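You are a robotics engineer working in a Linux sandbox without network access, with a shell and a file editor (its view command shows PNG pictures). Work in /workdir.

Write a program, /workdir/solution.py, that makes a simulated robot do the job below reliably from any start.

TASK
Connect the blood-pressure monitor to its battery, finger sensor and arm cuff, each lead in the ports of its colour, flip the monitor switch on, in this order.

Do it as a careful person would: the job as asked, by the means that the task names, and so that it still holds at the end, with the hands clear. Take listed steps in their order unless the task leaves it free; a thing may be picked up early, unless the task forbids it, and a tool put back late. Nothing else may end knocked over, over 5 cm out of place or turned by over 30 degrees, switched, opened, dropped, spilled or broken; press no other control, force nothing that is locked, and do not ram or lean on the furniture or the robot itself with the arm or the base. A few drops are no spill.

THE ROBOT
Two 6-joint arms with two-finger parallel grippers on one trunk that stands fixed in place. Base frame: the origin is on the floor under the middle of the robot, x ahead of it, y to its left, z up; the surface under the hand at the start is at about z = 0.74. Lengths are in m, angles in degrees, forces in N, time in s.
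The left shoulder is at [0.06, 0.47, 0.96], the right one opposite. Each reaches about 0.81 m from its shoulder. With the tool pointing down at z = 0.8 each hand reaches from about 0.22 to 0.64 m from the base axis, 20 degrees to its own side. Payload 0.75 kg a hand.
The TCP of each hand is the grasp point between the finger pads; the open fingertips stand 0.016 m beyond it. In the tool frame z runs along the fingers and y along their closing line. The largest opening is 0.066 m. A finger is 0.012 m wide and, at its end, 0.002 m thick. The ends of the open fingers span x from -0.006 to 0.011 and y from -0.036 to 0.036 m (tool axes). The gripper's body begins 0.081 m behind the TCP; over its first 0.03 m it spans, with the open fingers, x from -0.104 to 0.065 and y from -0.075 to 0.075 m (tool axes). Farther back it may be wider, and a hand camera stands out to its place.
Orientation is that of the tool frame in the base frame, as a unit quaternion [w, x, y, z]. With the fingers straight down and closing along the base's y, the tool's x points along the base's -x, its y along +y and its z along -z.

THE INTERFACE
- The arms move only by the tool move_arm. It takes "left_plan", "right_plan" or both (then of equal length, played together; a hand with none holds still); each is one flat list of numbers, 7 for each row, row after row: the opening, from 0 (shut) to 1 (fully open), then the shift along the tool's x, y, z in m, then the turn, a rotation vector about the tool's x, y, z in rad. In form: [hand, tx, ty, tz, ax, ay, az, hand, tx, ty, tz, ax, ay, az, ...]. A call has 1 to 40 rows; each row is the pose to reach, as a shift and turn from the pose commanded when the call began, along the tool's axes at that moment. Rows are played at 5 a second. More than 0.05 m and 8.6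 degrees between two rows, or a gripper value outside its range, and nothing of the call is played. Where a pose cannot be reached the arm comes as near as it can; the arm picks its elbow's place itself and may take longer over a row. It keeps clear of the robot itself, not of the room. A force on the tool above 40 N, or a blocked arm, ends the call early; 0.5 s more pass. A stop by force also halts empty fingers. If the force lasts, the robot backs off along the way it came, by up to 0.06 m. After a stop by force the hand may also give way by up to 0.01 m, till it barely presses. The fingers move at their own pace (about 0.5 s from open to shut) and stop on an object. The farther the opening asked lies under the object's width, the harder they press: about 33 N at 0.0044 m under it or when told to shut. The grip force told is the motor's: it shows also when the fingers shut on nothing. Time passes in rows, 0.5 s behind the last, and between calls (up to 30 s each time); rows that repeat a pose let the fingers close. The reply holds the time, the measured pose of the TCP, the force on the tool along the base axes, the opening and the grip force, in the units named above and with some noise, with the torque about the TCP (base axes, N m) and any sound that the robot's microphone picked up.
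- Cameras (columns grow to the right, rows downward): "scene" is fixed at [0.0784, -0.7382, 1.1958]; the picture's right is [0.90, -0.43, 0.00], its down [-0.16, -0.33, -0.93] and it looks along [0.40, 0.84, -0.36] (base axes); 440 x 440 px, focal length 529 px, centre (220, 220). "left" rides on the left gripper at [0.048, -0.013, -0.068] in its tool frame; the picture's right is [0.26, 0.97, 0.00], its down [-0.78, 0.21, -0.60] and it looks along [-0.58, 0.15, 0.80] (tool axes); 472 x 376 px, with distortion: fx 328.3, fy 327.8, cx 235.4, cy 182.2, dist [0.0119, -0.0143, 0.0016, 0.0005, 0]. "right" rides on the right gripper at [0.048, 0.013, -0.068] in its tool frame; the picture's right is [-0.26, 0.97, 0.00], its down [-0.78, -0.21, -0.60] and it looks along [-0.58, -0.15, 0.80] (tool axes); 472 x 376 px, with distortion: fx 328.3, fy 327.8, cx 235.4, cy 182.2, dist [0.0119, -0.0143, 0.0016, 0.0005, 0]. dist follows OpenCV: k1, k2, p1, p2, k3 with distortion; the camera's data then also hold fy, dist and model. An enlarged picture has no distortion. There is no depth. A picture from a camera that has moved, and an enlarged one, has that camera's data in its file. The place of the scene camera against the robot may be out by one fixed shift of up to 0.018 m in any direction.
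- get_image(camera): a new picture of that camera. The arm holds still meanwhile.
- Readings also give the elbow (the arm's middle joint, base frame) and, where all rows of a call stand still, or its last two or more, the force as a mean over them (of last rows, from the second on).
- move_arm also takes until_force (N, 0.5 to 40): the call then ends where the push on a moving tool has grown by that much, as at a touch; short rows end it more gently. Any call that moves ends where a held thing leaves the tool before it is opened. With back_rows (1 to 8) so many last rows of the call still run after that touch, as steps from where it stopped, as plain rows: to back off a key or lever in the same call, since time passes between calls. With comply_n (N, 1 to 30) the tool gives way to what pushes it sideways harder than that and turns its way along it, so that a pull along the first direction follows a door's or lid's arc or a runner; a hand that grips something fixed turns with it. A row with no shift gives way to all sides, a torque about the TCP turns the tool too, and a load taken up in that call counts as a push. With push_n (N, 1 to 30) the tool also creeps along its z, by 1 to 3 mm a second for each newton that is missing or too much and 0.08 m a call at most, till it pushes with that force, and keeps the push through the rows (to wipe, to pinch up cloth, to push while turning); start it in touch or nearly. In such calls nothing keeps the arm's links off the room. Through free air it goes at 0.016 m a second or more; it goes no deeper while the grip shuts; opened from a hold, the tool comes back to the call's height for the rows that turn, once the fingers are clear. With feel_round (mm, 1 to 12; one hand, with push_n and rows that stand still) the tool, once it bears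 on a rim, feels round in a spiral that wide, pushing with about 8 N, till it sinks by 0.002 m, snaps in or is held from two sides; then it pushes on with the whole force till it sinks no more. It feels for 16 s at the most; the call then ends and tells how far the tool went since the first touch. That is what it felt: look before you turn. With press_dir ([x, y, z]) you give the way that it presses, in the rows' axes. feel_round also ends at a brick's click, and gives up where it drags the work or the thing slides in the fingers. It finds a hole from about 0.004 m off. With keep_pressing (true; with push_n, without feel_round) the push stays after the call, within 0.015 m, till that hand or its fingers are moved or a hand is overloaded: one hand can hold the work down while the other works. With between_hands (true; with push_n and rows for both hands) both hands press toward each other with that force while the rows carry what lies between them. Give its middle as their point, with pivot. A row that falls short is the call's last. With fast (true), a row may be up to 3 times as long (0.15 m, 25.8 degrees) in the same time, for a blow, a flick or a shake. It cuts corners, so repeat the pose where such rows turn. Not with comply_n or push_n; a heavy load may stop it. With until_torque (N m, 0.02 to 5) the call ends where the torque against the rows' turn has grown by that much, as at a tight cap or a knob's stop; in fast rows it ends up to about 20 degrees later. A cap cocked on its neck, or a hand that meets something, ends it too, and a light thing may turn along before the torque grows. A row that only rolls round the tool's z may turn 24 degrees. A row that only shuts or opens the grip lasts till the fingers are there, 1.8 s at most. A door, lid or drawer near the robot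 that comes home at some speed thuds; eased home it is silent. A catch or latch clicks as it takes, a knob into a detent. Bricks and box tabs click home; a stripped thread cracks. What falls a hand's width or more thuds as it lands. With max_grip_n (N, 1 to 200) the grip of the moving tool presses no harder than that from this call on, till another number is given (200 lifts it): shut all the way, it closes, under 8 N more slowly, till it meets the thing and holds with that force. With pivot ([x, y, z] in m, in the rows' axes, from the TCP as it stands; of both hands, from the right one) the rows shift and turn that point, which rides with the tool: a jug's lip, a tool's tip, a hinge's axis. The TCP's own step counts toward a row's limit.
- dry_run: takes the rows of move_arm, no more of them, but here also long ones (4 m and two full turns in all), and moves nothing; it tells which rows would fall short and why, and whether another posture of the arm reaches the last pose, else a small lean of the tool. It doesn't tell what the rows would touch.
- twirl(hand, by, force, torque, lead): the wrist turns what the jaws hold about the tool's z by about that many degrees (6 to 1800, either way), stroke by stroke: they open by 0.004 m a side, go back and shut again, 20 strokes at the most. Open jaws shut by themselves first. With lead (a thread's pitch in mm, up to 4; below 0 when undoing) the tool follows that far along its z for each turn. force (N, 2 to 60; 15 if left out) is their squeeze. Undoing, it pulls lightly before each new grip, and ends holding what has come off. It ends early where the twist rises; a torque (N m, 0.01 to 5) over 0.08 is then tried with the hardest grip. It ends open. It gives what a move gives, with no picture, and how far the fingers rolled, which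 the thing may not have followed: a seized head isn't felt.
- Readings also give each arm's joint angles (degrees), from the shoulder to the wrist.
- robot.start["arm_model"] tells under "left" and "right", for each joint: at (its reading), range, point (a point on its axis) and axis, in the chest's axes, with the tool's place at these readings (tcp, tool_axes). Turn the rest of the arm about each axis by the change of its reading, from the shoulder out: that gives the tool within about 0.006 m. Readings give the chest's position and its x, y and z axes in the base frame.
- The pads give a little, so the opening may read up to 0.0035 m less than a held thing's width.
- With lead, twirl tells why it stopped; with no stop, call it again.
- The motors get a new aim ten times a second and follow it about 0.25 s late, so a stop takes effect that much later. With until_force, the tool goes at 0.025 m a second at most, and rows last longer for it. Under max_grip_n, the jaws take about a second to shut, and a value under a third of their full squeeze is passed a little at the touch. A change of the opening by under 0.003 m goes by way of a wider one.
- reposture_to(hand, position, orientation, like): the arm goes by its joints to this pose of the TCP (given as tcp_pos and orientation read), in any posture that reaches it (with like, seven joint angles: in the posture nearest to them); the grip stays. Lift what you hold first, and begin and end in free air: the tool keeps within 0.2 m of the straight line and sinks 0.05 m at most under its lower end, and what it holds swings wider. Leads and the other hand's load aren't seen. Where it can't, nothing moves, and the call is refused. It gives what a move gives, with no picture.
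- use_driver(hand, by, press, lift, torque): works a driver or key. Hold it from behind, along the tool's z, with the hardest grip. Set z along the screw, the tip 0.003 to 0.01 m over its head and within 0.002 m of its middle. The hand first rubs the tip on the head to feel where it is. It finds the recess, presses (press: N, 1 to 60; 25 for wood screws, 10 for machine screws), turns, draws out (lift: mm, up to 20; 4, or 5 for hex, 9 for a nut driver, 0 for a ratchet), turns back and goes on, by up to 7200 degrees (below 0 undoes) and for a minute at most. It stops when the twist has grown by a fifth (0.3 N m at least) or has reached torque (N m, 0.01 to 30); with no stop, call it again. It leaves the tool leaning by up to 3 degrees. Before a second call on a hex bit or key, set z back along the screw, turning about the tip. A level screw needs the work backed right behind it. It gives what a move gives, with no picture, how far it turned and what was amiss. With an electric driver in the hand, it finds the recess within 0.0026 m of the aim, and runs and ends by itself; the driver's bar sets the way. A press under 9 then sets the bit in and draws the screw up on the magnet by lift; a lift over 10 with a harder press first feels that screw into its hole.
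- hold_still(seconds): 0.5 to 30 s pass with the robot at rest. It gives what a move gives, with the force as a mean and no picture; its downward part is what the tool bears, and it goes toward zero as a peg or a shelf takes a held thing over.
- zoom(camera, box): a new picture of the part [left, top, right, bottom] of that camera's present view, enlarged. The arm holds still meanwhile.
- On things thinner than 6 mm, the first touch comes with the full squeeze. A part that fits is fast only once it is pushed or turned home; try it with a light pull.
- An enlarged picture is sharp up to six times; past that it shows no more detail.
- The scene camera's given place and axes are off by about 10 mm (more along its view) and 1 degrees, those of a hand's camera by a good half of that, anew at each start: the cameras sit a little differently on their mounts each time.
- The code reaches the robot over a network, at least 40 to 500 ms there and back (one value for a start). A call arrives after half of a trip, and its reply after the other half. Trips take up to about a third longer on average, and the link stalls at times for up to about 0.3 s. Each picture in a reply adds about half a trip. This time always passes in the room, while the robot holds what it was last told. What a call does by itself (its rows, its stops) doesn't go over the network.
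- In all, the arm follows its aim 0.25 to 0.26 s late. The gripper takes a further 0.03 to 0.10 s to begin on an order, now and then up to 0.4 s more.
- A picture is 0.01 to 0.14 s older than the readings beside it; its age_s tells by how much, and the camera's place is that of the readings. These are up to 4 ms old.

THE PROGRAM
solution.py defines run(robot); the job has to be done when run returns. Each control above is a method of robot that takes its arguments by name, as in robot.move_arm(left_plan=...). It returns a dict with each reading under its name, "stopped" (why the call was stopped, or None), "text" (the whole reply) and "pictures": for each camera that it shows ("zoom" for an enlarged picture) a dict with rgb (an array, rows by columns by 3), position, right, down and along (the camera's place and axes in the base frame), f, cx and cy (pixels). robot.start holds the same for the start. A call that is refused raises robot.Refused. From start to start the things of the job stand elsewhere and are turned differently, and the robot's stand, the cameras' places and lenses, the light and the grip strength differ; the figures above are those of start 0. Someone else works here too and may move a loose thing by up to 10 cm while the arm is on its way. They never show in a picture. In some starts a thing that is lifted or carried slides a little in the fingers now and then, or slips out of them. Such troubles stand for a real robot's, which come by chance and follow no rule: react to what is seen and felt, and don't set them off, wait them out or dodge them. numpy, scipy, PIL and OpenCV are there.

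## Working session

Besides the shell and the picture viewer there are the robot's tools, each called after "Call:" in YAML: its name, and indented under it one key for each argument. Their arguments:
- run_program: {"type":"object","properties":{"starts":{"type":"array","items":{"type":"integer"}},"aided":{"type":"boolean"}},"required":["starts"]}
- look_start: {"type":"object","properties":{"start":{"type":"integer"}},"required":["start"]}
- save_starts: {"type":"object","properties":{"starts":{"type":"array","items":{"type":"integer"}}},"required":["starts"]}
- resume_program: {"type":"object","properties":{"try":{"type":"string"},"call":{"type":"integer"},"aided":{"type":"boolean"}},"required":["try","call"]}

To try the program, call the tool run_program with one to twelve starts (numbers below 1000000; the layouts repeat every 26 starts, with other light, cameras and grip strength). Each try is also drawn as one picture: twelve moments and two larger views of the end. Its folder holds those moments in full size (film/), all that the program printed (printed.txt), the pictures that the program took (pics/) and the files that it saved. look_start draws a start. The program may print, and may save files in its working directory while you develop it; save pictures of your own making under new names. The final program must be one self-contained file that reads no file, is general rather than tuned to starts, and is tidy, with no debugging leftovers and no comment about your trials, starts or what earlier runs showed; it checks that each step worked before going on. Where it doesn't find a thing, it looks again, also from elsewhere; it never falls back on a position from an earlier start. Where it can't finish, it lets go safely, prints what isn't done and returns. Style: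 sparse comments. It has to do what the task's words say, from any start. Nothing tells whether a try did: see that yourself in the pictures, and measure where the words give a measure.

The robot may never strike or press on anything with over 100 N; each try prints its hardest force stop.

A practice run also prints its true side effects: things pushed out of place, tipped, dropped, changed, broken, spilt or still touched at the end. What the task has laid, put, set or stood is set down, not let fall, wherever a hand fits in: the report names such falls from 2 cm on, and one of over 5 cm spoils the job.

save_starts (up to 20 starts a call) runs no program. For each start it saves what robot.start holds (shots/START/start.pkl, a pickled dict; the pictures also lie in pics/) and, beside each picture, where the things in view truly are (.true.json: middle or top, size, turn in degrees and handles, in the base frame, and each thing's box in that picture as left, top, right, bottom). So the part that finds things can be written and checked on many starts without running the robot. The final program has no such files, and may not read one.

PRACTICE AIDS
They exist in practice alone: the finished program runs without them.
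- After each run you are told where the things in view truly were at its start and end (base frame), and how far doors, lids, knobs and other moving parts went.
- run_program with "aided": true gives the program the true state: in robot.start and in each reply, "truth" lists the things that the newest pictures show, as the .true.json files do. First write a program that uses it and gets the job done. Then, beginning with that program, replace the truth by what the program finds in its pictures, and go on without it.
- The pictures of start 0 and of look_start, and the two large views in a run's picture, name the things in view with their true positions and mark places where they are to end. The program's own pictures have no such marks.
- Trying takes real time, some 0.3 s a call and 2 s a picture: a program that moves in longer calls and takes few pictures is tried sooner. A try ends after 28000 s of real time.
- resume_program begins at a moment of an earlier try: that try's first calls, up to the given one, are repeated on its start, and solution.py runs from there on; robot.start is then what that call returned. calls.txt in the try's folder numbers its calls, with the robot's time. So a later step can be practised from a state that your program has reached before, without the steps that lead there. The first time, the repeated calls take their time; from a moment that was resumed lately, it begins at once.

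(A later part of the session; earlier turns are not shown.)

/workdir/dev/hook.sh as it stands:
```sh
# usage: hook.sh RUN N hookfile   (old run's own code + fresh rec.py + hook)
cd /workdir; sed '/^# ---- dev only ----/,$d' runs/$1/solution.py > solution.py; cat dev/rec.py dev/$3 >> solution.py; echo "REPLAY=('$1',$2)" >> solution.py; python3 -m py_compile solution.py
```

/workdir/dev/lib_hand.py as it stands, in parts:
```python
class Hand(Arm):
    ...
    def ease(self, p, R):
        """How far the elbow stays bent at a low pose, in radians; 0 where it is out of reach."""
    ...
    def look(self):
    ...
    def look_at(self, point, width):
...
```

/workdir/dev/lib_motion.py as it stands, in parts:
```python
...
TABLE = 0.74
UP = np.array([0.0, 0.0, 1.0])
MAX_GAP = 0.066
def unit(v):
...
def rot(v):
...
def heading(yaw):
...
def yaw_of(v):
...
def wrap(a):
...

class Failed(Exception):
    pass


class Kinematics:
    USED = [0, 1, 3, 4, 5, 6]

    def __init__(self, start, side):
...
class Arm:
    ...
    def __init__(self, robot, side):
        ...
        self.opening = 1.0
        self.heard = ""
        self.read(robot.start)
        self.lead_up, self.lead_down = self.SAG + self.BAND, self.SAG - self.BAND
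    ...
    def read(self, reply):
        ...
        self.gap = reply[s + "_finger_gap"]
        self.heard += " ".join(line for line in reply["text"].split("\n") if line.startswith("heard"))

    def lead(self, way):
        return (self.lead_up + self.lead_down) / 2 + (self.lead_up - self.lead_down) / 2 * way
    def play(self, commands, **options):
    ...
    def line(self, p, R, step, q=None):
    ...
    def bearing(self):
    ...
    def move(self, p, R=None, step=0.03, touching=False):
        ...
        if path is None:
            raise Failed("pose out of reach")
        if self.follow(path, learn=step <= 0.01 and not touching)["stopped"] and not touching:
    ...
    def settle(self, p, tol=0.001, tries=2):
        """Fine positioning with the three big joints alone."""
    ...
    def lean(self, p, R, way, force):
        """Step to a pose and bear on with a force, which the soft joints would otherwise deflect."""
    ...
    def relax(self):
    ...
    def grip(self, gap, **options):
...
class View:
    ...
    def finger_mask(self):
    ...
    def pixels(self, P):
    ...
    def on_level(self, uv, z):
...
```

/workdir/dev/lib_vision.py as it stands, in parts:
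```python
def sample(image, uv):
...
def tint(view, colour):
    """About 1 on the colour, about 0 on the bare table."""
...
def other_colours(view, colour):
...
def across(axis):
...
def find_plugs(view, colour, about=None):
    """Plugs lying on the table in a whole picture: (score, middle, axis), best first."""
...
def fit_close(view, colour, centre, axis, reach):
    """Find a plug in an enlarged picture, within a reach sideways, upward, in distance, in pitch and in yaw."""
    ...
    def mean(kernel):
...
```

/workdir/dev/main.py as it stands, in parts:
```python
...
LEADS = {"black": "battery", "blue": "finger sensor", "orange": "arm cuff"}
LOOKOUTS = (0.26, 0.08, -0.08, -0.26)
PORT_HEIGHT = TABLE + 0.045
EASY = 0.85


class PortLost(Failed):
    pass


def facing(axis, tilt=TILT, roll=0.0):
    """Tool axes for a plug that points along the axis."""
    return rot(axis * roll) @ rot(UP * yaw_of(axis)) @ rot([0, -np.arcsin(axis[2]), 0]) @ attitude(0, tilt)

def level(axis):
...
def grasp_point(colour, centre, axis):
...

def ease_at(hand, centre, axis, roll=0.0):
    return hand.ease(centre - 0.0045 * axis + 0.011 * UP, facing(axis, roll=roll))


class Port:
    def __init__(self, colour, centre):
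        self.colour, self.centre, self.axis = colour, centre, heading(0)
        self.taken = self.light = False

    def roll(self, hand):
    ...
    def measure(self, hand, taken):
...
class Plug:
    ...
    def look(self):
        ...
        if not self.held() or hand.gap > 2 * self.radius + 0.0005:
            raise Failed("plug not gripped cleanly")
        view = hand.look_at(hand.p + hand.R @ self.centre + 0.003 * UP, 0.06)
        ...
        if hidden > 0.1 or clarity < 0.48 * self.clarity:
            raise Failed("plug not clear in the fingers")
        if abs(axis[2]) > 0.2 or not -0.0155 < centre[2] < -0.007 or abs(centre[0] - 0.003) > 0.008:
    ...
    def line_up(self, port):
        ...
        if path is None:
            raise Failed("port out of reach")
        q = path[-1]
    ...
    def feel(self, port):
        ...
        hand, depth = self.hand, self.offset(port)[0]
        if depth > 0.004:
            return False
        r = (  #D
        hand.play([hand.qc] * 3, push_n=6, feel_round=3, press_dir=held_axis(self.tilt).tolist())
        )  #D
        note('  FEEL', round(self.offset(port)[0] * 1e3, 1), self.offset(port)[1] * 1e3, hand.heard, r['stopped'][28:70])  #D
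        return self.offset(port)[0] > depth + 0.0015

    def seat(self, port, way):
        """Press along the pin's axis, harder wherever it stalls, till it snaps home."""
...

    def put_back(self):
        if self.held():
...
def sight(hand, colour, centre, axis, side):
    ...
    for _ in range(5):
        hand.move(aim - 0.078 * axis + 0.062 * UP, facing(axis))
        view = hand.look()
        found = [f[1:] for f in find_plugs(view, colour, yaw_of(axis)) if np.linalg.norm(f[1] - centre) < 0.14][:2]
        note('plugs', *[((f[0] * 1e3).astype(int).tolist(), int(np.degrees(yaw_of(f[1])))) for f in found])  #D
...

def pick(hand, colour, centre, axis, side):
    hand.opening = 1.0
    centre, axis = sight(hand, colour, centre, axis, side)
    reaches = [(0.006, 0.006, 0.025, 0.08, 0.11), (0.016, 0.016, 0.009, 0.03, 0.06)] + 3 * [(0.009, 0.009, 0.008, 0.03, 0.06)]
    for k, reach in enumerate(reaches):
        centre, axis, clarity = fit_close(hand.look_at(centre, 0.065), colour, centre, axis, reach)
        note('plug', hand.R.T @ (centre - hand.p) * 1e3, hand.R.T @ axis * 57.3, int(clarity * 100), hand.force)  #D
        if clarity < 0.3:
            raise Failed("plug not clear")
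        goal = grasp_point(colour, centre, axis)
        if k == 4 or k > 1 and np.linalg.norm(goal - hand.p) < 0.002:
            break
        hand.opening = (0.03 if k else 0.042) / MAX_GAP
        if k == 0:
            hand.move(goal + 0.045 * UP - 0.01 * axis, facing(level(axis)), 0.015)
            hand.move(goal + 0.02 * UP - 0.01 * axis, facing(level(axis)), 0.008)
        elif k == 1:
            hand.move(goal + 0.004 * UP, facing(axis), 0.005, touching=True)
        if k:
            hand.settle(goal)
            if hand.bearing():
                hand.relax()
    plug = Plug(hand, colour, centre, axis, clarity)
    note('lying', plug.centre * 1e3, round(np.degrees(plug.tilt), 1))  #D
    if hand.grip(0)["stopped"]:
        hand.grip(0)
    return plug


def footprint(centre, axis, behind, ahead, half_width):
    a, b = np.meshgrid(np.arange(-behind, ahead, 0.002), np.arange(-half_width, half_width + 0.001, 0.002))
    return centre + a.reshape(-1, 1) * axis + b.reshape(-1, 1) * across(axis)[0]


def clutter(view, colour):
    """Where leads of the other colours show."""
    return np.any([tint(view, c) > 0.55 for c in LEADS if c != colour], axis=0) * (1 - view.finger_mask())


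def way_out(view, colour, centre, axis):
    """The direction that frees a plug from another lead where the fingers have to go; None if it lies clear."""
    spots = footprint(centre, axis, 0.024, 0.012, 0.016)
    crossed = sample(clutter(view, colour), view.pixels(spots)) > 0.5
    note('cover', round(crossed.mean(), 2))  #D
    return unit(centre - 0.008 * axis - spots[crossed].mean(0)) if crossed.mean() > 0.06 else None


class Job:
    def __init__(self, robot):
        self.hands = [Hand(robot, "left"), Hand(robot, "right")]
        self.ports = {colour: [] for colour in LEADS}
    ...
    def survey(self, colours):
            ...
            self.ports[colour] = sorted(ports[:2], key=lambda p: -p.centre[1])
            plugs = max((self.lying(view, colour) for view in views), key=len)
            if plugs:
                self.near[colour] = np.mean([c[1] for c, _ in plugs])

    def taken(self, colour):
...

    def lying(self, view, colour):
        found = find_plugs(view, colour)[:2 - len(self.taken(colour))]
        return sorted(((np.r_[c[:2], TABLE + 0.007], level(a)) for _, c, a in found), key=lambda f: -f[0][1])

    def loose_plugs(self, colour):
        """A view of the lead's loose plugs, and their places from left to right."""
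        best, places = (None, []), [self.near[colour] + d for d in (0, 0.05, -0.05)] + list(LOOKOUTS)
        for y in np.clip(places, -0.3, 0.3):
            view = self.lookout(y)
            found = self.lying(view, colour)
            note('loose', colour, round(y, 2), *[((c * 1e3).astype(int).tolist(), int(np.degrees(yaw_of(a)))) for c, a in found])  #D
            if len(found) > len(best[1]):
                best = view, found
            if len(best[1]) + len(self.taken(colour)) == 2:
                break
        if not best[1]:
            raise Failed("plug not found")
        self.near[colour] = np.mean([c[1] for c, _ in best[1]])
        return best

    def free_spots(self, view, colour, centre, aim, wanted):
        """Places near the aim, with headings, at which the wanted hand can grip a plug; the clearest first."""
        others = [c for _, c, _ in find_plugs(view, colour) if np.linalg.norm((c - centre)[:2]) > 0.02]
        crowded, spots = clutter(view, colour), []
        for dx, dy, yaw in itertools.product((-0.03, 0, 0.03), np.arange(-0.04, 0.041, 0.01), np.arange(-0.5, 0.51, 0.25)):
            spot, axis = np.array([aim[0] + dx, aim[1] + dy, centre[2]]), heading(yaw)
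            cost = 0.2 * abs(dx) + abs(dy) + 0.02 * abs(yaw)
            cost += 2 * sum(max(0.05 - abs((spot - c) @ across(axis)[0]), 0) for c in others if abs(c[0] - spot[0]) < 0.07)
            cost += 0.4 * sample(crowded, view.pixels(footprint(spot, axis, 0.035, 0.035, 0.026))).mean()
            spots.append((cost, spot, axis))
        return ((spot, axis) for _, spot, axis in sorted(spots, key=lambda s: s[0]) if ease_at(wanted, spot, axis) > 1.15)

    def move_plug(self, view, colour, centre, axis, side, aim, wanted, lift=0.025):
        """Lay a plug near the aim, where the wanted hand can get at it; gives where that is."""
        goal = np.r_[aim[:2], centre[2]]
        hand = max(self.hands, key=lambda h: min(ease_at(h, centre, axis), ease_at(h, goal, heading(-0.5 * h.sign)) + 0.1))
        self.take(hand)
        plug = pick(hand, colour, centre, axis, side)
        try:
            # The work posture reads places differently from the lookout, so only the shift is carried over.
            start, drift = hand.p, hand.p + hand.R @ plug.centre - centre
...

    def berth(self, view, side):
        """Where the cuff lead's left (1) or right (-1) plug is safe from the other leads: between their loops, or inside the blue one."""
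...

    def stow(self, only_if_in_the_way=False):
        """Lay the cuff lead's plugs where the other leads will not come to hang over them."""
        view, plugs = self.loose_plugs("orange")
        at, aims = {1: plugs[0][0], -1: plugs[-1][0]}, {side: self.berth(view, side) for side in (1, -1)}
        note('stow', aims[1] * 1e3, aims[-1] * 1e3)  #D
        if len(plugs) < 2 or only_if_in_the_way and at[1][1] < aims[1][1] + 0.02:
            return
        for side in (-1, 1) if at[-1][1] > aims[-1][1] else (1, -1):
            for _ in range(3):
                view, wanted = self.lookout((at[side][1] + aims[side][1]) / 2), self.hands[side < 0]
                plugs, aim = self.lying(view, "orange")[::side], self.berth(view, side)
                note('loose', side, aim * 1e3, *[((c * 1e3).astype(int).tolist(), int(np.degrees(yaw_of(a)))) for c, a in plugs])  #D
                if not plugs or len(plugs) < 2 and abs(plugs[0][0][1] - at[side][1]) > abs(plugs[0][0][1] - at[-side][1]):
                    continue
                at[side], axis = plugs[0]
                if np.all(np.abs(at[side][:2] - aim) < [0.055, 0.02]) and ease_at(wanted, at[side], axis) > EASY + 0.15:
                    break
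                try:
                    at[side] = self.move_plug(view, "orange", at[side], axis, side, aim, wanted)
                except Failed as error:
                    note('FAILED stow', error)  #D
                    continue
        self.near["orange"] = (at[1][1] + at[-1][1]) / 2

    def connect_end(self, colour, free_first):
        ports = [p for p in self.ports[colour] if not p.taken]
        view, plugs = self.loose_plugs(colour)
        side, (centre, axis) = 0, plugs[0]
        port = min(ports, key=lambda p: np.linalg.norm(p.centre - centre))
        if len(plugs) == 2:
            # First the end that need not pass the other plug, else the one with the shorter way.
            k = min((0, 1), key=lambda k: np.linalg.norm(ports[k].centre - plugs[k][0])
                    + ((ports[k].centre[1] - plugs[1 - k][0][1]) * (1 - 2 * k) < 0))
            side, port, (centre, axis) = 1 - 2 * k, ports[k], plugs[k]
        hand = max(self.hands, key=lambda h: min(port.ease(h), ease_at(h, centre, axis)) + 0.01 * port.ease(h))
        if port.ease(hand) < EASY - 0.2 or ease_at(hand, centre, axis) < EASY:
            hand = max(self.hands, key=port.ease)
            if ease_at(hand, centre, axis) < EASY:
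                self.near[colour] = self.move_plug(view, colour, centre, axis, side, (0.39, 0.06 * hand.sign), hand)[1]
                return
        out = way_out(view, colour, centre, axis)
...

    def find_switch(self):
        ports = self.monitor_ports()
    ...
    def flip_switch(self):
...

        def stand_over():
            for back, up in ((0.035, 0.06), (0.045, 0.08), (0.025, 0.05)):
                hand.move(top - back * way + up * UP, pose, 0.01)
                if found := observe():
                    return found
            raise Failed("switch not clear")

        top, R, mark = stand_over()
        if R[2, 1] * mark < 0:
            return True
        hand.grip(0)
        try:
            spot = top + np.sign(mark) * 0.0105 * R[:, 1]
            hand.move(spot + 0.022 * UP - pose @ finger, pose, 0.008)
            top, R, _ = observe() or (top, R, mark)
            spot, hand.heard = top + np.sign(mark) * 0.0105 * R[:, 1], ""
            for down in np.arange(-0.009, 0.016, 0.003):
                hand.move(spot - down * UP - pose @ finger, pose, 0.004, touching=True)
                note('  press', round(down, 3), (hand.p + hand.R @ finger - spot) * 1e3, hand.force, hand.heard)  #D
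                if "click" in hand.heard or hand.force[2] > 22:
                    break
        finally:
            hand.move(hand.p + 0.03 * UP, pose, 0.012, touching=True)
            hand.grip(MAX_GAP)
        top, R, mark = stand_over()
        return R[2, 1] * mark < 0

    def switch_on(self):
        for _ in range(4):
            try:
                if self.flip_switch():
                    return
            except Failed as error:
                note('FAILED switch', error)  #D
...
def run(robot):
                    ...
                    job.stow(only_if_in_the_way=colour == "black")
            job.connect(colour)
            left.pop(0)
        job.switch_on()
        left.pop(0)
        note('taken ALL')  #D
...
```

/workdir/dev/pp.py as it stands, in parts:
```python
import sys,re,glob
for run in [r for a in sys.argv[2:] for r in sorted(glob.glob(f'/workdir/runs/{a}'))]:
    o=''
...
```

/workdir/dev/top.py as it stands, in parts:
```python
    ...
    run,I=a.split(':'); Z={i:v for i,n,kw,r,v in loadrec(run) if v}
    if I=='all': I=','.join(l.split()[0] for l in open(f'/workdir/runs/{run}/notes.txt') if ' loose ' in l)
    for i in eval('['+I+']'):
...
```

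View /workdir/dev/m.png

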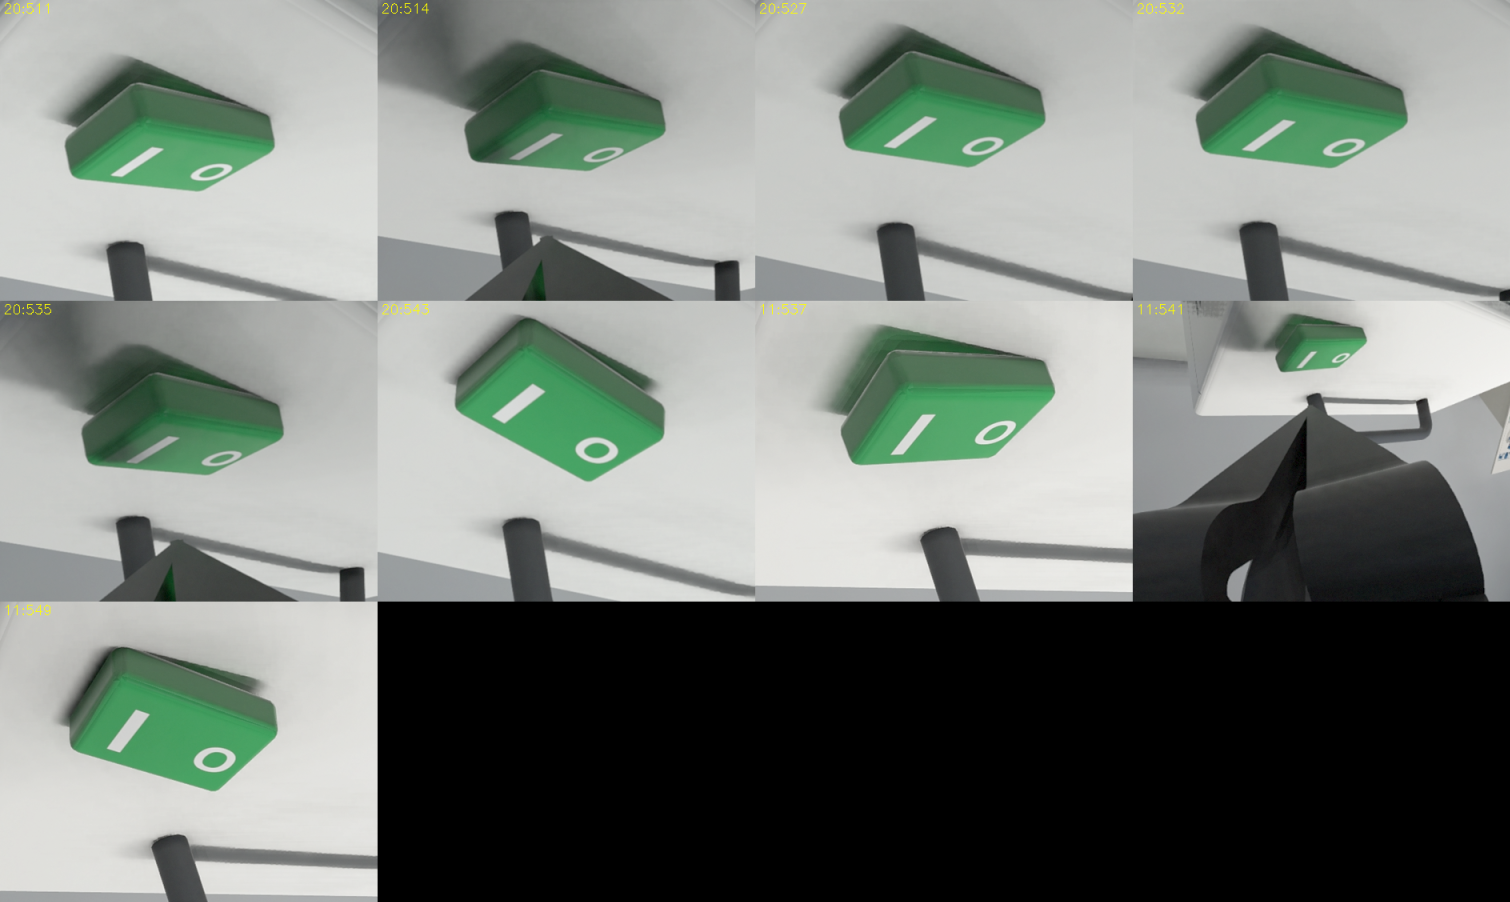

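```bash
cd /workdir/dev; cp main.py main_v4.py; cp lib_motion.py lib_motion_v4.py; python3 - <<'EOF'
s=open('main.py').read()
old=s[s.index('def clutter('):s.index('class Job:')]
new='''def clutter(view, colour):
    """Where leads of the other colours show, leaving out this lead's own shadow."""
    own = cv2.dilate((tint(view, colour) > 0.4).astype(np.uint8), np.ones((7, 7), np.uint8))
    dark = (tint(view, "black") > 0.7) * (1 - own) * (colour != "black")
    return np.maximum(other_colours(view, colour), dark) * (1 - view.finger_mask())


def way_out(view, colour, centre, axis, limit):
    """The direction that frees a plug from another lead where the fingers have to go; None if it lies clear."""
    spots = footprint(centre, axis, 0.018, 0.012, 0.017)
    crossed = sample(clutter(view, colour), view.pixels(spots)) > 0.5
    note('cover', round(crossed.mean(), 2))  #D
    return unit(centre - 0.003 * axis - spots[crossed].mean(0)) if crossed.mean() > limit else None


'''
open('main.py','w').write(s.replace(old,new))
EOF
cat > cv.py <<'EOF'
from off import *
import re
src=open('main.py').read(); exec(src[:src.index('class Job')])
def note(*a): pass
ims=[];lab=[];allc=[]
for run in [r.split('/')[-1] for a in sys.argv[1:] for r in sorted(glob.glob(f'/workdir/runs/{a}'))]:
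    N=open(f'/workdir/runs/{run}/notes.txt').read().split('\n'); Z={i:v for i,n,kw,r,v in loadrec(run) if v}
    for k,l in enumerate(N):
        w=l.split()
        if len(w)>2 and w[1]=='loose' and w[2] in LEADS:
            i=int(w[0]); col=w[2]; v=Z[max(j for j in Z if j<=i)]
            for s,c,a in find_plugs(v,col)[:2]:
                dz=c[2]-TABLE-.007
                c=v.on_level(v.pixels(c),TABLE+.007)[0]; a=level(a); sp=footprint(c,a,0.018,0.012,0.017); m=clutter(v,col); cov=(sample(m,v.pixels(sp))>.5).mean(); allc.append(cov)
                if cov<0.012: continue
                im=bright(v); u=v.pixels(c)[0].astype(int); im2=im.copy(); im2[m>0.5]=(255,0,255); dots(im2,v.pixels(sp)[::3],(0,255,0),0)
                cr=lambda x:cv2.resize(cv2.copyMakeBorder(x,50,50,50,50,0)[u[1]:u[1]+100,u[0]:u[0]+100],None,fx=1.5,fy=1.5,interpolation=cv2.INTER_NEAREST)
                ims.append(np.hstack([cr(im),cr(im2)])); lab.append(f'{run[1:3]}/{run[9:]}:{i} {cov:.2f}')
print(len(allc),len(ims))
mont(ims[:40],5,'m.png',labels=lab[:40])
EOF
python3 cv.py "024_*" "016_*"
```

```text
241 10
```

View /workdir/dev/m.png

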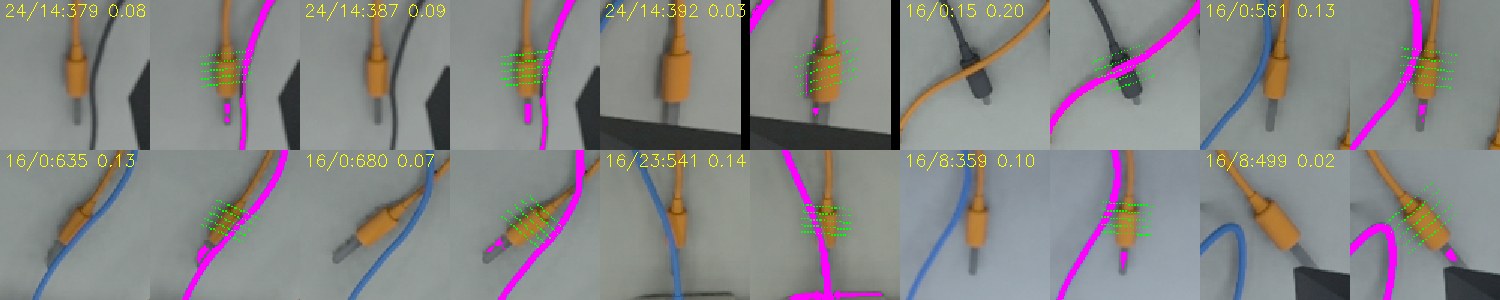

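```bash
cd /workdir/dev; python3 pp.py black,orange "024_*" | cut -c1-250
```

```text
0 127 bla 136 ok  -0.2 0.1 0.4 0.7 1.3 1.6 1.8 2.6 3.0 3.3 2:4.5 2:4.9 5:5.4 8:6.2 11:9.4 | 0.2 -0.5 | 0.1 -0.5
0 193 bla 266 ok  -0.8 -0.6 -0.1 1.2 1.6 2.2 2.6 2.9 3.2 3.6 4.1 2:5.7 2:6.3 5:6.6 8:7.3 11:9.2 11:11.5 | 0.1 -0.6 | 0.1 -0.6
0 484 ora 62 ok  -1.4 0.3 2.0 2.1 2.3 2.7 3.7 4.0 4.1 2:5.8 2:8.0 2:10.1 2:10.8 5:11.5 8:14.2 8:17.8 8:19.3 8:21.5 8:23.8 8:26.2 8:28.5 | -0.1 -0. | -0.5 -0.8
0 555 ora -291 ok  -0.6 0.2 1.6 2.2 2.6 3.6 4.8 2:6.8 2:8.5 2:9.0 5:9.7 8:11.8 8:14.2 8:16.0 8:16.9 11:17.8 14:19.6 14:22.1 14:25.5 14:28.2 | 0.3 0.1 | 0.4 -0.4
11 71 bla 166 ok  -1.2 -0.5 0.0 0.8 1.6 1.9 2.1 2.2 3.0 3.6 3.8 3.9 2:4.0 5:4.6 8:4.9 11:7.1 11:9.4 | -0.3 -0.1 | -0.8 -0.1
11 132 bla 309 ok  -0.7 -0.6 0.5 1.6 2.7 2.9 4.1 2:4.8 5:5.9 5:6.5 8:7.0 11:8.0 11:10.2 | -0.4 -0.4 | -0.8 -0.2
11 429 ora 91 MISS  1.2 | -16.5 -6.2 | -0.5 -0.8
11 460 ora 91 ok  1.6 2.1 2.9 2.9 3.9 4.1 2:4.4 5:6.2 5:9.6 5:11.8 5:15.2 5:18.0 5:19.3 5:19.6 8:20.2 11:21.2 11:22.4 11:22.6 14:22.8 17:23.1 20:26.1 20:33.2 | -0.5 0. | -1.5 -1.3
11 526 ora -259 ok  -1.1 -0.2 0.5 0.7 0.8 1.5 2.5 2.8 4.2 2:7.8 2:11.2 2:14.8 2:16.8 2:18.0 2:18.4 5:18.9 8:21.2 8:24.8 8:29.2 | 0.6 -0. | -0.1 -0.6
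14 69 bla 151 ok  -1.4 -1.1 -0.3 -0.2 0.8 2.0 2.1 2.3 2.4 2.7 2:3.6 5:4.3 8:5.0 11:5.7 14:6.5 17:9.8 | -0.4 -0.3 | -0.2 -0.1
14 132 bla 277 ok  -0.5 0.5 1.3 2.2 2.4 2.6 3.5 3.7 3.9 4.7 2:6.1 2:6.4 5:7.0 8:7.7 11:9.2 11:11.5 | -0.3 -0.2 | -0.6 -0.2
14 454 ora 75 ok  -0.7 0.1 0.2 1.4 2.4 2.6 4.0 2:6.7 2:9.6 2:11.1 2:12.2 2:13.3 2:15.1 2:16.0 5:17.1 5:17.9 8:18.2 11:19.1 14:22.0 14:26.9 14:29.3 | -0.1 0.3 | -1.3 -0.1
20 68 bla 135 ok  -1.0 -0.1 0.2 0.4 1.7 2.9 3.4 3.7 3.8 4.6 2:5.2 5:5.3 8:7.2 8:9.3 | -0.3 0.1 | -0.1 -0.6
20 125 bla 279 ok  -1.2 -0.5 0.8 1.3 1.2 1.5 2.0 2.4 2.6 2:3.9 2:4.4 5:5.1 8:7.1 8:9.4 | -0.1 -0.1 | 0.1 -0.3
20 408 ora 60 ok  -1.0 -0.6 0.6 1.7 1.8 2.5 3.6 4.3 2:7.2 2:9.7 2:12.3 2:15.4 2:16.6 2:16.7 5:17.4 8:18.4 11:22.0 11:26.3 11:30.0 | -0.5 0.3 | 0.8 0.
20 501 ora -306 ok  -1.0 -0.9 0.2 0.3 1.8 2.0 2.9 3.2 3.6 4.0 2:5.6 2:7.2 2:8.5 2:9.2 5:10.8 5:12.5 5:14.6 5:16.1 5:16.3 8:16.9 11:17.4 14:20.1 14:24.0 14:27.3 | 0.8 0.4 | 5.1 0.9
23 70 bla 139 ok  -0.3 0.5 0.5 1.2 1.7 2.1 3.0 3.2 3.8 4.1 2:4.5 5:4.8 8:5.4 11:6.0 14:7.6 14:10.4 | 0.2 -0.4 | 0.4 -0.7
23 135 bla 271 ok  -0.1 0.8 1.5 1.8 2.1 3.0 3.7 4.4 2:5.3 5:6.2 8:6.7 11:8.2 11:10.2 | 0.5 -0.7 | 0.6 -0.8
23 385 ora 65 ok  -0.2 0.3 0.7 2.0 2.4 3.2 3.6 5.3 2:9.0 2:13.5 2:16.8 2:17.9 2:18.3 5:19.2 8:22.1 8:25.7 8:29.5 | 0.1 -0.2 | 1. -1.2
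23 458 ora -270 ok  -1.1 -0.6 0.2 1.7 2.2 2.3 2.4 2.9 3.3 4.1 2:6.2 2:8.7 2:11.0 2:14.0 2:15.6 2:16.1 5:17.0 8:18.2 8:18.7 11:19.3 14:20.0 17:23.0 17:27.4 17:29.7 | 0.4 -0.2 | 1.4 -1.
5 98 bla 151 ok  -0.8 -0.6 -0.4 0.2 0.4 1.1 1.6 1.9 2.7 2.9 3.5 3.9 4.3 2:4.4 5:4.7 8:5.6 11:7.5 | -0.2 -0.7 | -0.1 -1.1
5 155 bla 276 ok  -1.2 -0.6 0.4 0.6 1.7 2.3 2.5 2.7 2.9 3.2 2:4.5 2:5.1 5:5.8 8:7.3 8:8.9 | -0.1 -0.6 | -0.2 -0.9
5 735 ora 76 ok  -0.7 -0.2 0.5 1.3 2.3 3.4 4.0 4.5 2:7.7 2:9.6 2:12.2 2:14.5 2:15.8 2:16.1 5:16.5 8:17.0 11:17.6 14:20.0 14:24.0 14:27.4 | -0.1 -0.2 | -0.4 -1.1
```

```bash
cd /workdir/dev; python3 - <<'EOF'
m=open('lib_motion.py').read()
m=m.replace('''class Failed(Exception):
    pass
''','''class Failed(Exception):
    pass


class OutOfReach(Failed):
    pass
''').replace('raise Failed("pose out of reach")','raise OutOfReach("pose out of reach")')
m=m.replace('''        self.heard = ""
        self.read(robot.start)''','''        self.heard, self.popped = "", False
        self.read(robot.start)''')
m=m.replace('''        self.heard += " ".join(line for line in reply["text"].split("\\n") if line.startswith("heard"))
''','''        sounds = " ".join(line for line in reply["text"].split("\\n") if line.startswith("heard"))
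        self.heard += sounds
        self.popped |= "pop" in sounds
''')
assert 'self.popped |=' in m
open('lib_motion.py','w').write(m)

s=open('main.py').read()
def rep(a,b,new):
    global s
    i=s.index(a); j=s.index(b,i); s=s[:i]+new+s[j:]
def sub(a,b):
    global s
    assert s.count(a)==1,(a,s.count(a)); s=s.replace(a,b)
sub('''class PortLost(Failed):
    pass
''','''class PortLost(Failed):
    pass


class BadGrip(Failed):
    pass
''')
sub('raise Failed("plug not gripped cleanly")','raise BadGrip("plug not gripped cleanly")')
sub('raise Failed("plug not clear in the fingers")','raise BadGrip("plug not clear in the fingers")')
sub('raise Failed("plug not clear")','raise BadGrip("plug not clear")')
sub('''        if depth > 0.004:
            return False
        r = (  #D
        hand.play([hand.qc] * 3, push_n=6, feel_round=3, press_dir=held_axis(self.tilt).tolist())
        )  #D
        note('  FEEL', round(self.offset(port)[0] * 1e3, 1), self.offset(port)[1] * 1e3, hand.heard, r['stopped'][28:70])  #D
        return self.offset(port)[0] > depth + 0.0015
''','''        hand.play([hand.qc] * 3, push_n=6, feel_round=3, press_dir=held_axis(self.tilt).tolist())
        note('  FEEL', round(self.offset(port)[0] * 1e3, 1), self.offset(port)[1] * 1e3, hand.heard)  #D
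        return self.offset(port)[0] > depth + 0.0015
''')
rep('    def seat(self, port, way):','    def put_back(self):','''    def press(self, port, way, force, most, until, down=0.0):
        """Press along the pin's axis, harder wherever it stalls, up to a depth or till it snaps home."""
        hand, R, base = self.hand, self.hand.R, self.hand.p
        depth, step = self.offset(port)[0], 0.001
        for _ in range(30):
            if "snap" in hand.heard or force > most or depth > until:
                break
            hand.lean(base + ((hand.p - base) @ port.axis + step) * port.axis, R, way, force * port.axis - down * UP)
            gain, depth = self.offset(port)[0] - depth, self.offset(port)[0]
            note('  push', round(force), round(depth * 1e3, 1), self.offset(port)[1] * 1e3, hand.force, hand.heard)  #D
            force += np.clip(3 - 1700 * gain, 0, 2.5)
            step = np.clip(gain + 0.0005, 0.001, 0.0015 if port.light else 0.003)

    def straighten(self, port):
        """Turn the plug about its pin till its nose dips a little: one that rides up in the fingers jams."""
        hand, (side, top) = self.hand, across(port.axis)
        for _ in range(3):
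            self.look()
            axis = hand.R @ held_axis(self.tilt)
            error = np.arcsin(axis @ top) + (0.035 if port.light else 0.01)
            note('  straighten', round(np.degrees(error), 1))  #D
            if abs(error) < 0.018:
                break
            turn, pivot = rot(side * error), hand.p + hand.R @ self.tip() - 0.003 * axis
            hand.move(pivot + turn @ (hand.p - pivot), turn @ hand.R, step=0.004, touching=True)

    def enter(self, port, way):
        self.press(port, way, 2, 7.5, until=0.006)
        return self.offset(port)[0] > (0.0045 if port.light else 0.0035)

    def seat(self, port, way):
        hand = self.hand
        for stroke in range(3):
            if stroke or port.light:
                self.straighten(port)
            # Bearing down on the pin keeps a light device from sliding away.
            self.press(port, way, 5, 16.5 + 2.5 * stroke, self.pin + 0.004 * (stroke + 1), down=4.0 * port.light)
            hand.relax()
            if "snap" in hand.heard:
                return True
        if port.light:
            raise Failed("the device slid away")
        return False

    def insert(self, port):
        hand = self.hand
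        for attempt in range(4):
            way = self.line_up(port)
            hand.heard = ""
            try:
                port.taken = (self.approach(port, way) and self.feed(port, way)
                              and (self.enter(port, way) or attempt > 0 and self.feel(port) and self.enter(port, way))
                              and self.seat(port, way))
            finally:
                if not port.taken:
                    note('MISS', self.colour)  #D
                    hand.move(hand.p - max(self.offset(port)[0] + 0.03, 0.005) * port.axis, step=0.004, touching=True)
            if port.taken:
                return
        raise Failed("plug would not go home")

''')
sub('''            if stroke or port.light:
                self.straighten(port)''','''            if (stroke or port.light) and "snap" not in hand.heard:
                self.straighten(port)''')
sub('raise Failed("port out of reach")','raise OutOfReach("port out of reach")')

sub('''        hand.move(aim - 0.078 * axis + 0.062 * UP, facing(axis))
        view = hand.look()
''','''        way = easy_heading(hand, aim + 0.05 * UP, axis, (0, 0.25, 0.5, 0.75), back=0.078)
        hand.move(aim - 0.078 * way + 0.062 * UP, facing(way))
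        view = hand.look()
''')
sub('''def ease_at(hand, centre, axis, roll=0.0):
    return hand.ease(centre - 0.0045 * axis + 0.011 * UP, facing(axis, roll=roll))
''','''def ease_at(hand, centre, axis, roll=0.0):
    return hand.ease(centre - 0.0045 * axis + 0.011 * UP, facing(axis, roll=roll))


def easy_heading(hand, centre, axis, swings, back=0.0):
    """The axis, swung away from the hand's own side as far as the arm's reach calls for."""
    ways = [heading(yaw_of(axis) - swing * hand.sign) for swing in swings]
    return next((way for way in ways if ease_at(hand, centre - back * way, way) > EASY + 0.15), ways[-1])
''')
rep('def pick(hand','def footprint','''def pick(hand, colour, centre, axis, side):
    hand.opening = 1.0
    centre, axis = sight(hand, colour, centre, axis, side)
    swing = rot(UP * wrap(yaw_of(easy_heading(hand, centre, axis, SWINGS)) - yaw_of(axis)))
    reaches = [(0.006, 0.006, 0.025, 0.08, 0.11), (0.016, 0.016, 0.009, 0.03, 0.06)] + 3 * [(0.009, 0.009, 0.008, 0.03, 0.06)]
    for k, reach in enumerate(reaches):
        centre, axis, clarity = fit_close(hand.look_at(centre, 0.065), colour, centre, axis, reach)
        note('plug', hand.R.T @ (centre - hand.p) * 1e3, hand.R.T @ axis * 57.3, int(clarity * 100), hand.force)  #D
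        if clarity < 0.3:
            raise BadGrip("plug not clear")
        way = swing @ axis
        goal = grasp_point(colour, centre, way)
        if k == 4 or k > 1 and np.linalg.norm(goal - hand.p) < 0.002:
            break
        hand.opening = (0.03 if k else 0.042) / MAX_GAP
        if k == 0:
            hand.move(goal + 0.045 * UP - 0.01 * way, facing(level(way)), 0.015)
            hand.move(goal + 0.02 * UP - 0.01 * way, facing(level(way)), 0.008)
        elif k == 1:
            hand.move(goal + 0.004 * UP, facing(way), 0.005, touching=True)
        if k:
            hand.settle(goal)
            if hand.bearing():
                hand.relax()
    plug = Plug(hand, colour, centre, way, clarity)
    note('lying', plug.centre * 1e3, round(np.degrees(plug.tilt), 1), round(np.degrees(yaw_of(swing[:, 0]))))  #D
    if hand.grip(0)["stopped"]:
        hand.grip(0)
    return plug


''')
sub('EASY = 0.85\n','EASY = 0.85\nSWINGS = (0, 0.12, 0.24, 0.35)\n')
open('main.py','w').write(s)
EOF
cat > h6.py <<'EOF'
def HOOK(n):
    job = n['Job']; hand = job.hands[1]
    hand.popped = False
    g = {}
    exec(open('/workdir/dev/lib_motion.py').read() + open('/workdir/dev/lib_vision.py').read() + open('/workdir/dev/lib_hand.py').read() + open('/workdir/dev/main.py').read(), g)
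    g['note'] = lambda *a: print(*a)
    g['SWINGS'] = (0.35,)
    job.take(hand)
    plug = g['pick'](hand, 'orange', np.array([0.361, -0.064, 0.747]), heading(np.radians(-50)), 0)
    print(hand.gap)
    try: plug.look()
    except Exception as e: print(e)
    print([(t['centre'], t['yaw'], t['tilt']) for t in REC.truth if t['name'] == 'orange plug'], np.degrees(yaw_of(hand.R[:, 2])))
    plug.carry(hand.p + 0.033 * UP)
    try: plug.look()
    except Exception as e: print(e)
    print([(t['centre'], t['yaw'], t['tilt']) for t in REC.truth if t['name'] == 'orange plug'], np.degrees(yaw_of(hand.R[:, 2])))
EOF
sh hook.sh 024_start5 767 h6.py
```

```text
(no output)
```

Call:
resume_program:
  try: "024_start5"
  call: 767
  aided: true

```text
start 5: the program ran to its end; ended at 1037 s after 16 calls; force stops 0; side effects: vm orange lead b is still touched; picture: runs/028_start5/film.png
truly, at the start (base frame, m): orange lead middle [0.318, 0.064, 0.744]; orange plug middle [0.454, 0.022, 0.747], turned -119.0 degrees; orange plug middle [0.425, -0.031, 0.747], turned -119.0 degrees; black lead middle [0.296, 0.157, 0.744]; black plug middle [0.417, 0.211, 0.747], turned -78.0 degrees; black plug middle [0.429, 0.154, 0.747], turned -81.0 degrees; blue lead middle [0.298, -0.148, 0.743]; blue plug middle [0.431, -0.169, 0.746], turned -112.0 degrees; blue plug middle [0.408, -0.225, 0.746], turned -112.0 degrees; monitor switch middle [0.57, -0.014, 0.915], turned to -10.0 degrees (shut -10.0, open 10.0); blood-pressure monitor middle [0.6, 0.07, 0.843], turned -90.0 degrees; battery pack middle [0.577, 0.277, 0.808], turned -86.0 degrees; finger sensor middle [0.554, -0.131, 0.798], turned -95.0 degrees; arm cuff middle [0.584, -0.28, 0.854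], turned -88.0 degrees; float dome middle [0.425, 0.46, 0.757], turned 90.0 degrees
truly, at the end (base frame, m): orange lead middle [0.334, 0.06, 0.758]; orange plug middle [0.531, 0.07, 0.785], turned -90.0 degrees; orange plug middle [0.373, -0.068, 0.778], turned -112.0 degrees; black lead middle [0.41, 0.156, 0.764]; black plug middle [0.497, 0.271, 0.784], turned -85.0 degrees; black plug middle [0.52, 0.146, 0.785], turned -92.0 degrees; blue lead middle [0.379, -0.057, 0.766]; blue plug middle [0.524, -0.005, 0.785], turned -89.0 degrees; blue plug middle [0.495, -0.159, 0.747], turned -114.0 degrees; monitor switch middle [0.571, -0.014, 0.915], turned to -10.0 degrees (shut -10.0, open 10.0); finger sensor middle [0.583, -0.145, 0.798], turned -85.0 degrees; blood-pressure monitor middle [0.601, 0.07, 0.843], turned -90.0 degrees; arm cuff middle [0.584, -0.28, 0.854], turned -88.0 degrees; battery pack middle [0.577, 0.277, 0.808], turned -86.0 degrees; control knob middle [0.335, 0.515, 0.749], turned 90.0 degrees; water float middle [0.425, 0.53, 0.752], turned -90.0 degrees
truly, parts that move: monitor switch turns from -10 (shut) to 10 (open) degrees: -10 at the start, -10 to -10 on the way, -10 at the end
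plugs ([368, -71, 741], -44)
plug [-13.9   1.8  98.8] [-39.1  -9.2  40.9] 67 [ -5.  -21.2   4. ]
plug [ 9.4  2.3 31.6] [-37.  -19.7  39. ] 67 [ -5.4 -15.6   6.5]
plug [ 4.7 -0.  10.9] [-37.8 -20.3  38. ] 59 [ -4.4 -17.4   7.6]
lying [ 4.7 -0.  10.9] 44.9 20
0.0137
held [  4.1  -0.1 -10.1] 44.5 54 0.0 13.7
[([0.531, 0.07, 0.785], -90.0, 90), ([0.375, -0.067, 0.748], -112.0, 90)] -24.368025302868666
held [  3.9  -0.1 -10.1] 44.4 51 0.0 13.7
[([0.531, 0.07, 0.785], -90.0, 90), ([0.373, -0.068, 0.778], -112.0, 90)] -25.240923031685234
```

```bash
cd /workdir/dev; python3 - <<'EOF'
s=open('main.py').read()
def rep(a,b,new):
    global s
    i=s.index(a); j=s.index(b,i); s=s[:i]+new+s[j:]
def sub(a,b):
    global s
    assert s.count(a)==1,(a,s.count(a)); s=s.replace(a,b)
sub('''def easy_heading(hand''','''def grip_ease(hand, centre, axis):
    """The ease of gripping a lying plug, which turns into the fingers if they come at it somewhat askew."""
    return max(ease_at(hand, centre, heading(yaw_of(axis) - swing * hand.sign)) - 0.4 * swing for swing in (0, SWINGS[-1]))


def easy_heading(hand''')
rep('    def lying(self, view, colour):','    def berth(','''    def lying(self, view, colour):
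        found = find_plugs(view, colour)[:max(2 - len(self.taken(colour)), 1)]
        return sorted(((view.on_level(view.pixels(c), TABLE + 0.007)[0], level(a), view) for _, c, a in found), key=lambda f: -f[0][1])

    def loose_plugs(self, colour):
        """The lead's loose plugs from left to right: middle, axis and the view that shows each."""
        best, places = [], [self.near[colour] + d for d in (0, 0.05, -0.05)] + list(LOOKOUTS)
        for y in np.clip(places, -0.3, 0.3):
            found = self.lying(self.lookout(y), colour)
            note('loose', colour, round(y, 2), *[((c * 1e3).astype(int).tolist(), int(np.degrees(yaw_of(a)))) for c, a, _ in found])  #D
            if len(found) == len(best) == 1 and np.linalg.norm(found[0][0] - best[0][0]) > 0.1:
                found = sorted(found + best, key=lambda f: -f[0][1])
            best = max(best, found, key=len)
            if len(best) + len(self.taken(colour)) >= 2:
                break
        if not best:
            raise Failed("plug not found")
        self.near[colour] = np.mean([f[0][1] for f in best])
        return best

    def free_spots(self, colour, plug, aim, wanted):
        """Places near the aim at which the wanted hand can grip a plug, the best first, with the heading its lead gives it there."""
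        centre, axis, view = plug
        others = [c for _, c, _ in find_plugs(view, colour) if np.linalg.norm((c - centre)[:2]) > 0.03]
        crowded, spots = clutter(view, colour), []
        for dx, dy in itertools.product((-0.03, 0, 0.03), np.arange(-0.04, 0.041, 0.01)):
            spot = np.array([aim[0] + dx, aim[1] + dy, centre[2]])
            way = level(spot - centre + 0.17 * axis)
            cost = 0.3 * abs(dx) + abs(dy) + 0.15 * max(1.1 - grip_ease(wanted, spot, way), 0)
            cost += 2 * sum(max(0.05 - abs((spot - c) @ across(way)[0]), 0) for c in others if abs(c[0] - spot[0]) < 0.07)
            cost += 0.5 * sample(crowded, view.pixels(footprint(spot, way, 0.03, 0.03, 0.026))).mean()
            spots.append((cost, spot, way))
        return [spot[1:] for spot in sorted(spots, key=lambda s: s[0])]

    def move_plug(self, colour, lying, side, aim, wanted, lift=0.025):
        """Lay a plug near the aim, where the wanted hand can get at it; gives where that is."""
        centre, axis, _ = lying
        goal = np.r_[aim[:2], centre[2]]
        hand = max(self.hands, key=lambda h: min(grip_ease(h, centre, axis), ease_at(h, goal, heading(-0.5 * h.sign)) + 0.1))
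        self.take(hand)
        plug = pick(hand, colour, centre, axis, side)
        try:
            # The work posture reads places differently from the lookout, so only the shift is carried over.
            start, drift = hand.p, hand.p + hand.R @ plug.centre - centre
            options = ((spot, heading(yaw_of(way) / 2 - swing * hand.sign))
                       for spot, way in self.free_spots(colour, lying, goal, wanted) for swing in (0, 0.2, 0.4, 0.6))
            spot, way = next(((s, a) for s, a in options if ease_at(hand, s + drift, a) > EASY + 0.1),
                             ((centre + goal) / 2, level(hand.R[:, 2])))
            note('move', hand.side, spot * 1e3, round(np.degrees(yaw_of(way))), drift * 1e3)  #D
            R = facing(way, plug.tilt)
            plug.carry(start + lift * UP)
            plug.carry(start + spot - centre + lift * UP, R)
            plug.set_down(start + spot - centre, R)
        except Failed:
            plug.put_back()
            raise
        finally:
            let_go(hand)
        return spot

''')
sub('''            plugs = max((self.lying(view, colour) for view in views), key=len)
            if plugs:
                self.near[colour] = np.mean([c[1] for c, _ in plugs])
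''','''            plugs = max((self.lying(view, colour) for view in views), key=len)
            if plugs:
                self.near[colour] = np.mean([f[0][1] for f in plugs])
''')
rep('    def stow(self','    def find_switch(','''    def stow(self, only_if_in_the_way=False):
        """Lay the cuff lead's plugs where the other leads will not come to hang over them."""
        plugs = self.loose_plugs("orange")
        at, aims = {1: plugs[0][0], -1: plugs[-1][0]}, {side: self.berth(plugs[0][2], side) for side in (1, -1)}
        note('stow', aims[1] * 1e3, aims[-1] * 1e3)  #D
        if len(plugs) < 2 or only_if_in_the_way and at[1][1] < aims[1][1] + 0.02:
            return
        for side in (-1, 1) if at[-1][1] > aims[-1][1] else (1, -1):
            for _ in range(3):
                view, wanted = self.lookout((at[side][1] + aims[side][1]) / 2), self.hands[side < 0]
                plugs, aim = self.lying(view, "orange")[::side], self.berth(view, side)
                note('loose', side, aim * 1e3, *[((c * 1e3).astype(int).tolist(), int(np.degrees(yaw_of(a)))) for c, a, _ in plugs])  #D
                if not plugs or len(plugs) < 2 and abs(plugs[0][0][1] - at[side][1]) > abs(plugs[0][0][1] - at[-side][1]):
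                    continue
                at[side], axis, _ = plugs[0]
                if np.all(np.abs(at[side][:2] - aim) < [0.055, 0.02]) and grip_ease(wanted, at[side], axis) > EASY + 0.1:
                    break
                try:
                    at[side] = self.move_plug("orange", plugs[0], side, aim, wanted)
                except Failed as error:
                    note('FAILED stow', error)  #D
                    continue
        self.near["orange"] = (at[1][1] + at[-1][1]) / 2

    def next_end(self, colour):
        """The plug to take next, which of two it is, and its port."""
        ports, plugs = [p for p in self.ports[colour] if not p.taken], self.loose_plugs(colour)
        if len(plugs) == 1:
            return plugs[0], 0, min(ports, key=lambda p: np.linalg.norm(p.centre - plugs[0][0]))
        # First the end that need not pass the other plug, else the one with the shorter way.
        k = min((0, 1), key=lambda k: np.linalg.norm(ports[k].centre - plugs[k][0])
                + ((ports[k].centre[1] - plugs[1 - k][0][1]) * (1 - 2 * k) < 0))
        return plugs[k], 1 - 2 * k, ports[k]

    def connect_end(self, colour, trouble, may_free):
        lying, side, port = self.next_end(colour)
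        centre, axis, view = lying
        least = EASY + 0.25 * isinstance(trouble, OutOfReach)
        hand = max(self.hands, key=lambda h: min(port.ease(h), grip_ease(h, centre, axis)) + 0.01 * port.ease(h))
        if port.ease(hand) < EASY - 0.2 or grip_ease(hand, centre, axis) < least:
            hand = max(self.hands, key=port.ease)
            if grip_ease(hand, centre, axis) < least:
                self.move_plug(colour, lying, side, (0.39, 0.07 * hand.sign), hand)
                return
        out = way_out(view, colour, centre, axis, 0.015 if isinstance(trouble, BadGrip) else 0.05)
        if may_free and out is not None:
            note('CROSSED', out * 10)  #D
            self.move_plug(colour, lying, side, centre + 0.03 * out, hand, lift=0.004)
            return
        port.light = colour == "blue" and port not in self.monitor_ports()
        self.take(hand)
        port.measure(hand, self.taken(colour))
        plug = pick(hand, colour, centre, axis, side)
        try:
            plug.carry(hand.p + 0.033 * UP)
            plug.look()
            if abs(hand.p[1] - port.centre[1]) > 0.07:
                lane = min(hand.p[0], *(p.centre[0] - 0.115 for ports in self.ports.values() for p in ports))
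                height = hand.p[2] + 0.028 * (colour == "orange")
                plug.carry([lane, hand.p[1], height])
                plug.carry([lane, port.centre[1], height], facing(level(port.axis)))
            plug.insert(port)
        except Failed:
            plug.put_back()
            raise
        finally:
            let_go(hand)
        if side:
            self.near[colour] = 2 * self.near[colour] - centre[1]

    def connect(self, colour):
        trouble = None
        for attempt in range(12):
            if len(self.taken(colour)) == 2:
                return
            note('==', colour)  #D
            try:
                if isinstance(trouble, PortLost) or len(self.ports[colour]) < 2:
                    self.survey([colour])
                if len(self.ports[colour]) == 2:
                    self.connect_end(colour, trouble, may_free=attempt % 3 < 2)
                trouble = None
            except Failed as error:
                note('FAILED', colour, error)  #D
                trouble = error
        if len(self.taken(colour)) < 2:
            raise Failed(f"the {colour} lead would not go in")

    def mend(self):
        """Put back any plug that was heard to come out."""
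        if not any(hand.popped for hand in self.hands):
            return
        for hand in self.hands:
            hand.popped = False
        views = [self.lookout(y) for y in LOOKOUTS]
        for colour in LEADS:
            plugs = [f for view in views for f in self.lying(view, colour)]
            if plugs and len(self.taken(colour)) == 2:
                note('FAILED popped', colour)  #D
                min(self.ports[colour], key=lambda p: np.linalg.norm(p.centre - plugs[0][0])).taken = False
                self.near[colour] = plugs[0][0][1]
                self.connect(colour)

''')
rep('        def stand_over():','    def switch_on(','''        def stand_over():
            for back, up in ((0.045, 0.04), (0.07, 0.05), (0.035, 0.025)):
                hand.move(top - back * way + up * UP, pose, 0.01)
                if found := observe():
                    return found
            raise Failed("switch not clear")

        top, R, mark = stand_over()
        if R[2, 1] * mark < 0:
            return True
        hand.grip(0)
        try:
            hand.move(top + np.sign(mark) * 0.011 * R[:, 1] + 0.016 * UP - 0.015 * way - pose @ finger, pose, 0.008)
            top, R, _ = observe() or (top, R, mark)
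            spot = top + np.sign(mark) * 0.011 * R[:, 1] - pose @ finger
            hand.move(spot + 0.016 * UP, pose, 0.005)
            hand.settle(spot + 0.016 * UP)
            path = hand.line(spot - 0.018 * UP, pose, 0.003)
            if path is None:
                raise OutOfReach("switch out of reach")
            lead, hand.heard = hand.lead(np.clip((path[-1] - path[0]) / 0.01, -1, 1)), ""
            for part in np.split(path, range(7, len(path), 2)):
                hand.play(part + lead)
                note('  press', (hand.p - spot) * 1e3, hand.force, hand.heard)  #D
                if "click" in hand.heard or hand.force[2] > 22:
                    break
        finally:
            hand.move(hand.p + 0.03 * UP, pose, 0.012, touching=True)
            hand.grip(MAX_GAP)
        top, R, mark = stand_over()
        return R[2, 1] * mark < 0

''')
sub('''            job.connect(colour)
            left.pop(0)
''','''            job.connect(colour)
            job.mend()
            left.pop(0)
''')
open('main.py','w').write(s)
EOF
sh mk.sh dev/main.py dev/rec.py; cd ..; python3 - <<'EOF'
import ast,builtins
t=ast.parse(open('solution.py').read())
defs={n.name for n in ast.walk(t) if isinstance(n,(ast.FunctionDef,ast.ClassDef))}|{n.id for n in ast.walk(t) if isinstance(n,ast.Name) and isinstance(n.ctx,ast.Store)}|{a.arg for n in ast.walk(t) if isinstance(n,ast.arguments) for a in n.args+[x for x in(n.vararg,n.kwarg) if x]}|{(a.asname or a.name) for n in ast.walk(t) if isinstance(n,(ast.Import,ast.ImportFrom)) for a in n.names}|{n.name for n in ast.walk(t) if isinstance(n,ast.ExceptHandler)}
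print({n.id for n in ast.walk(t) if isinstance(n,ast.Name)}-defs-set(dir(builtins)))
EOF
```

```text
set()
```

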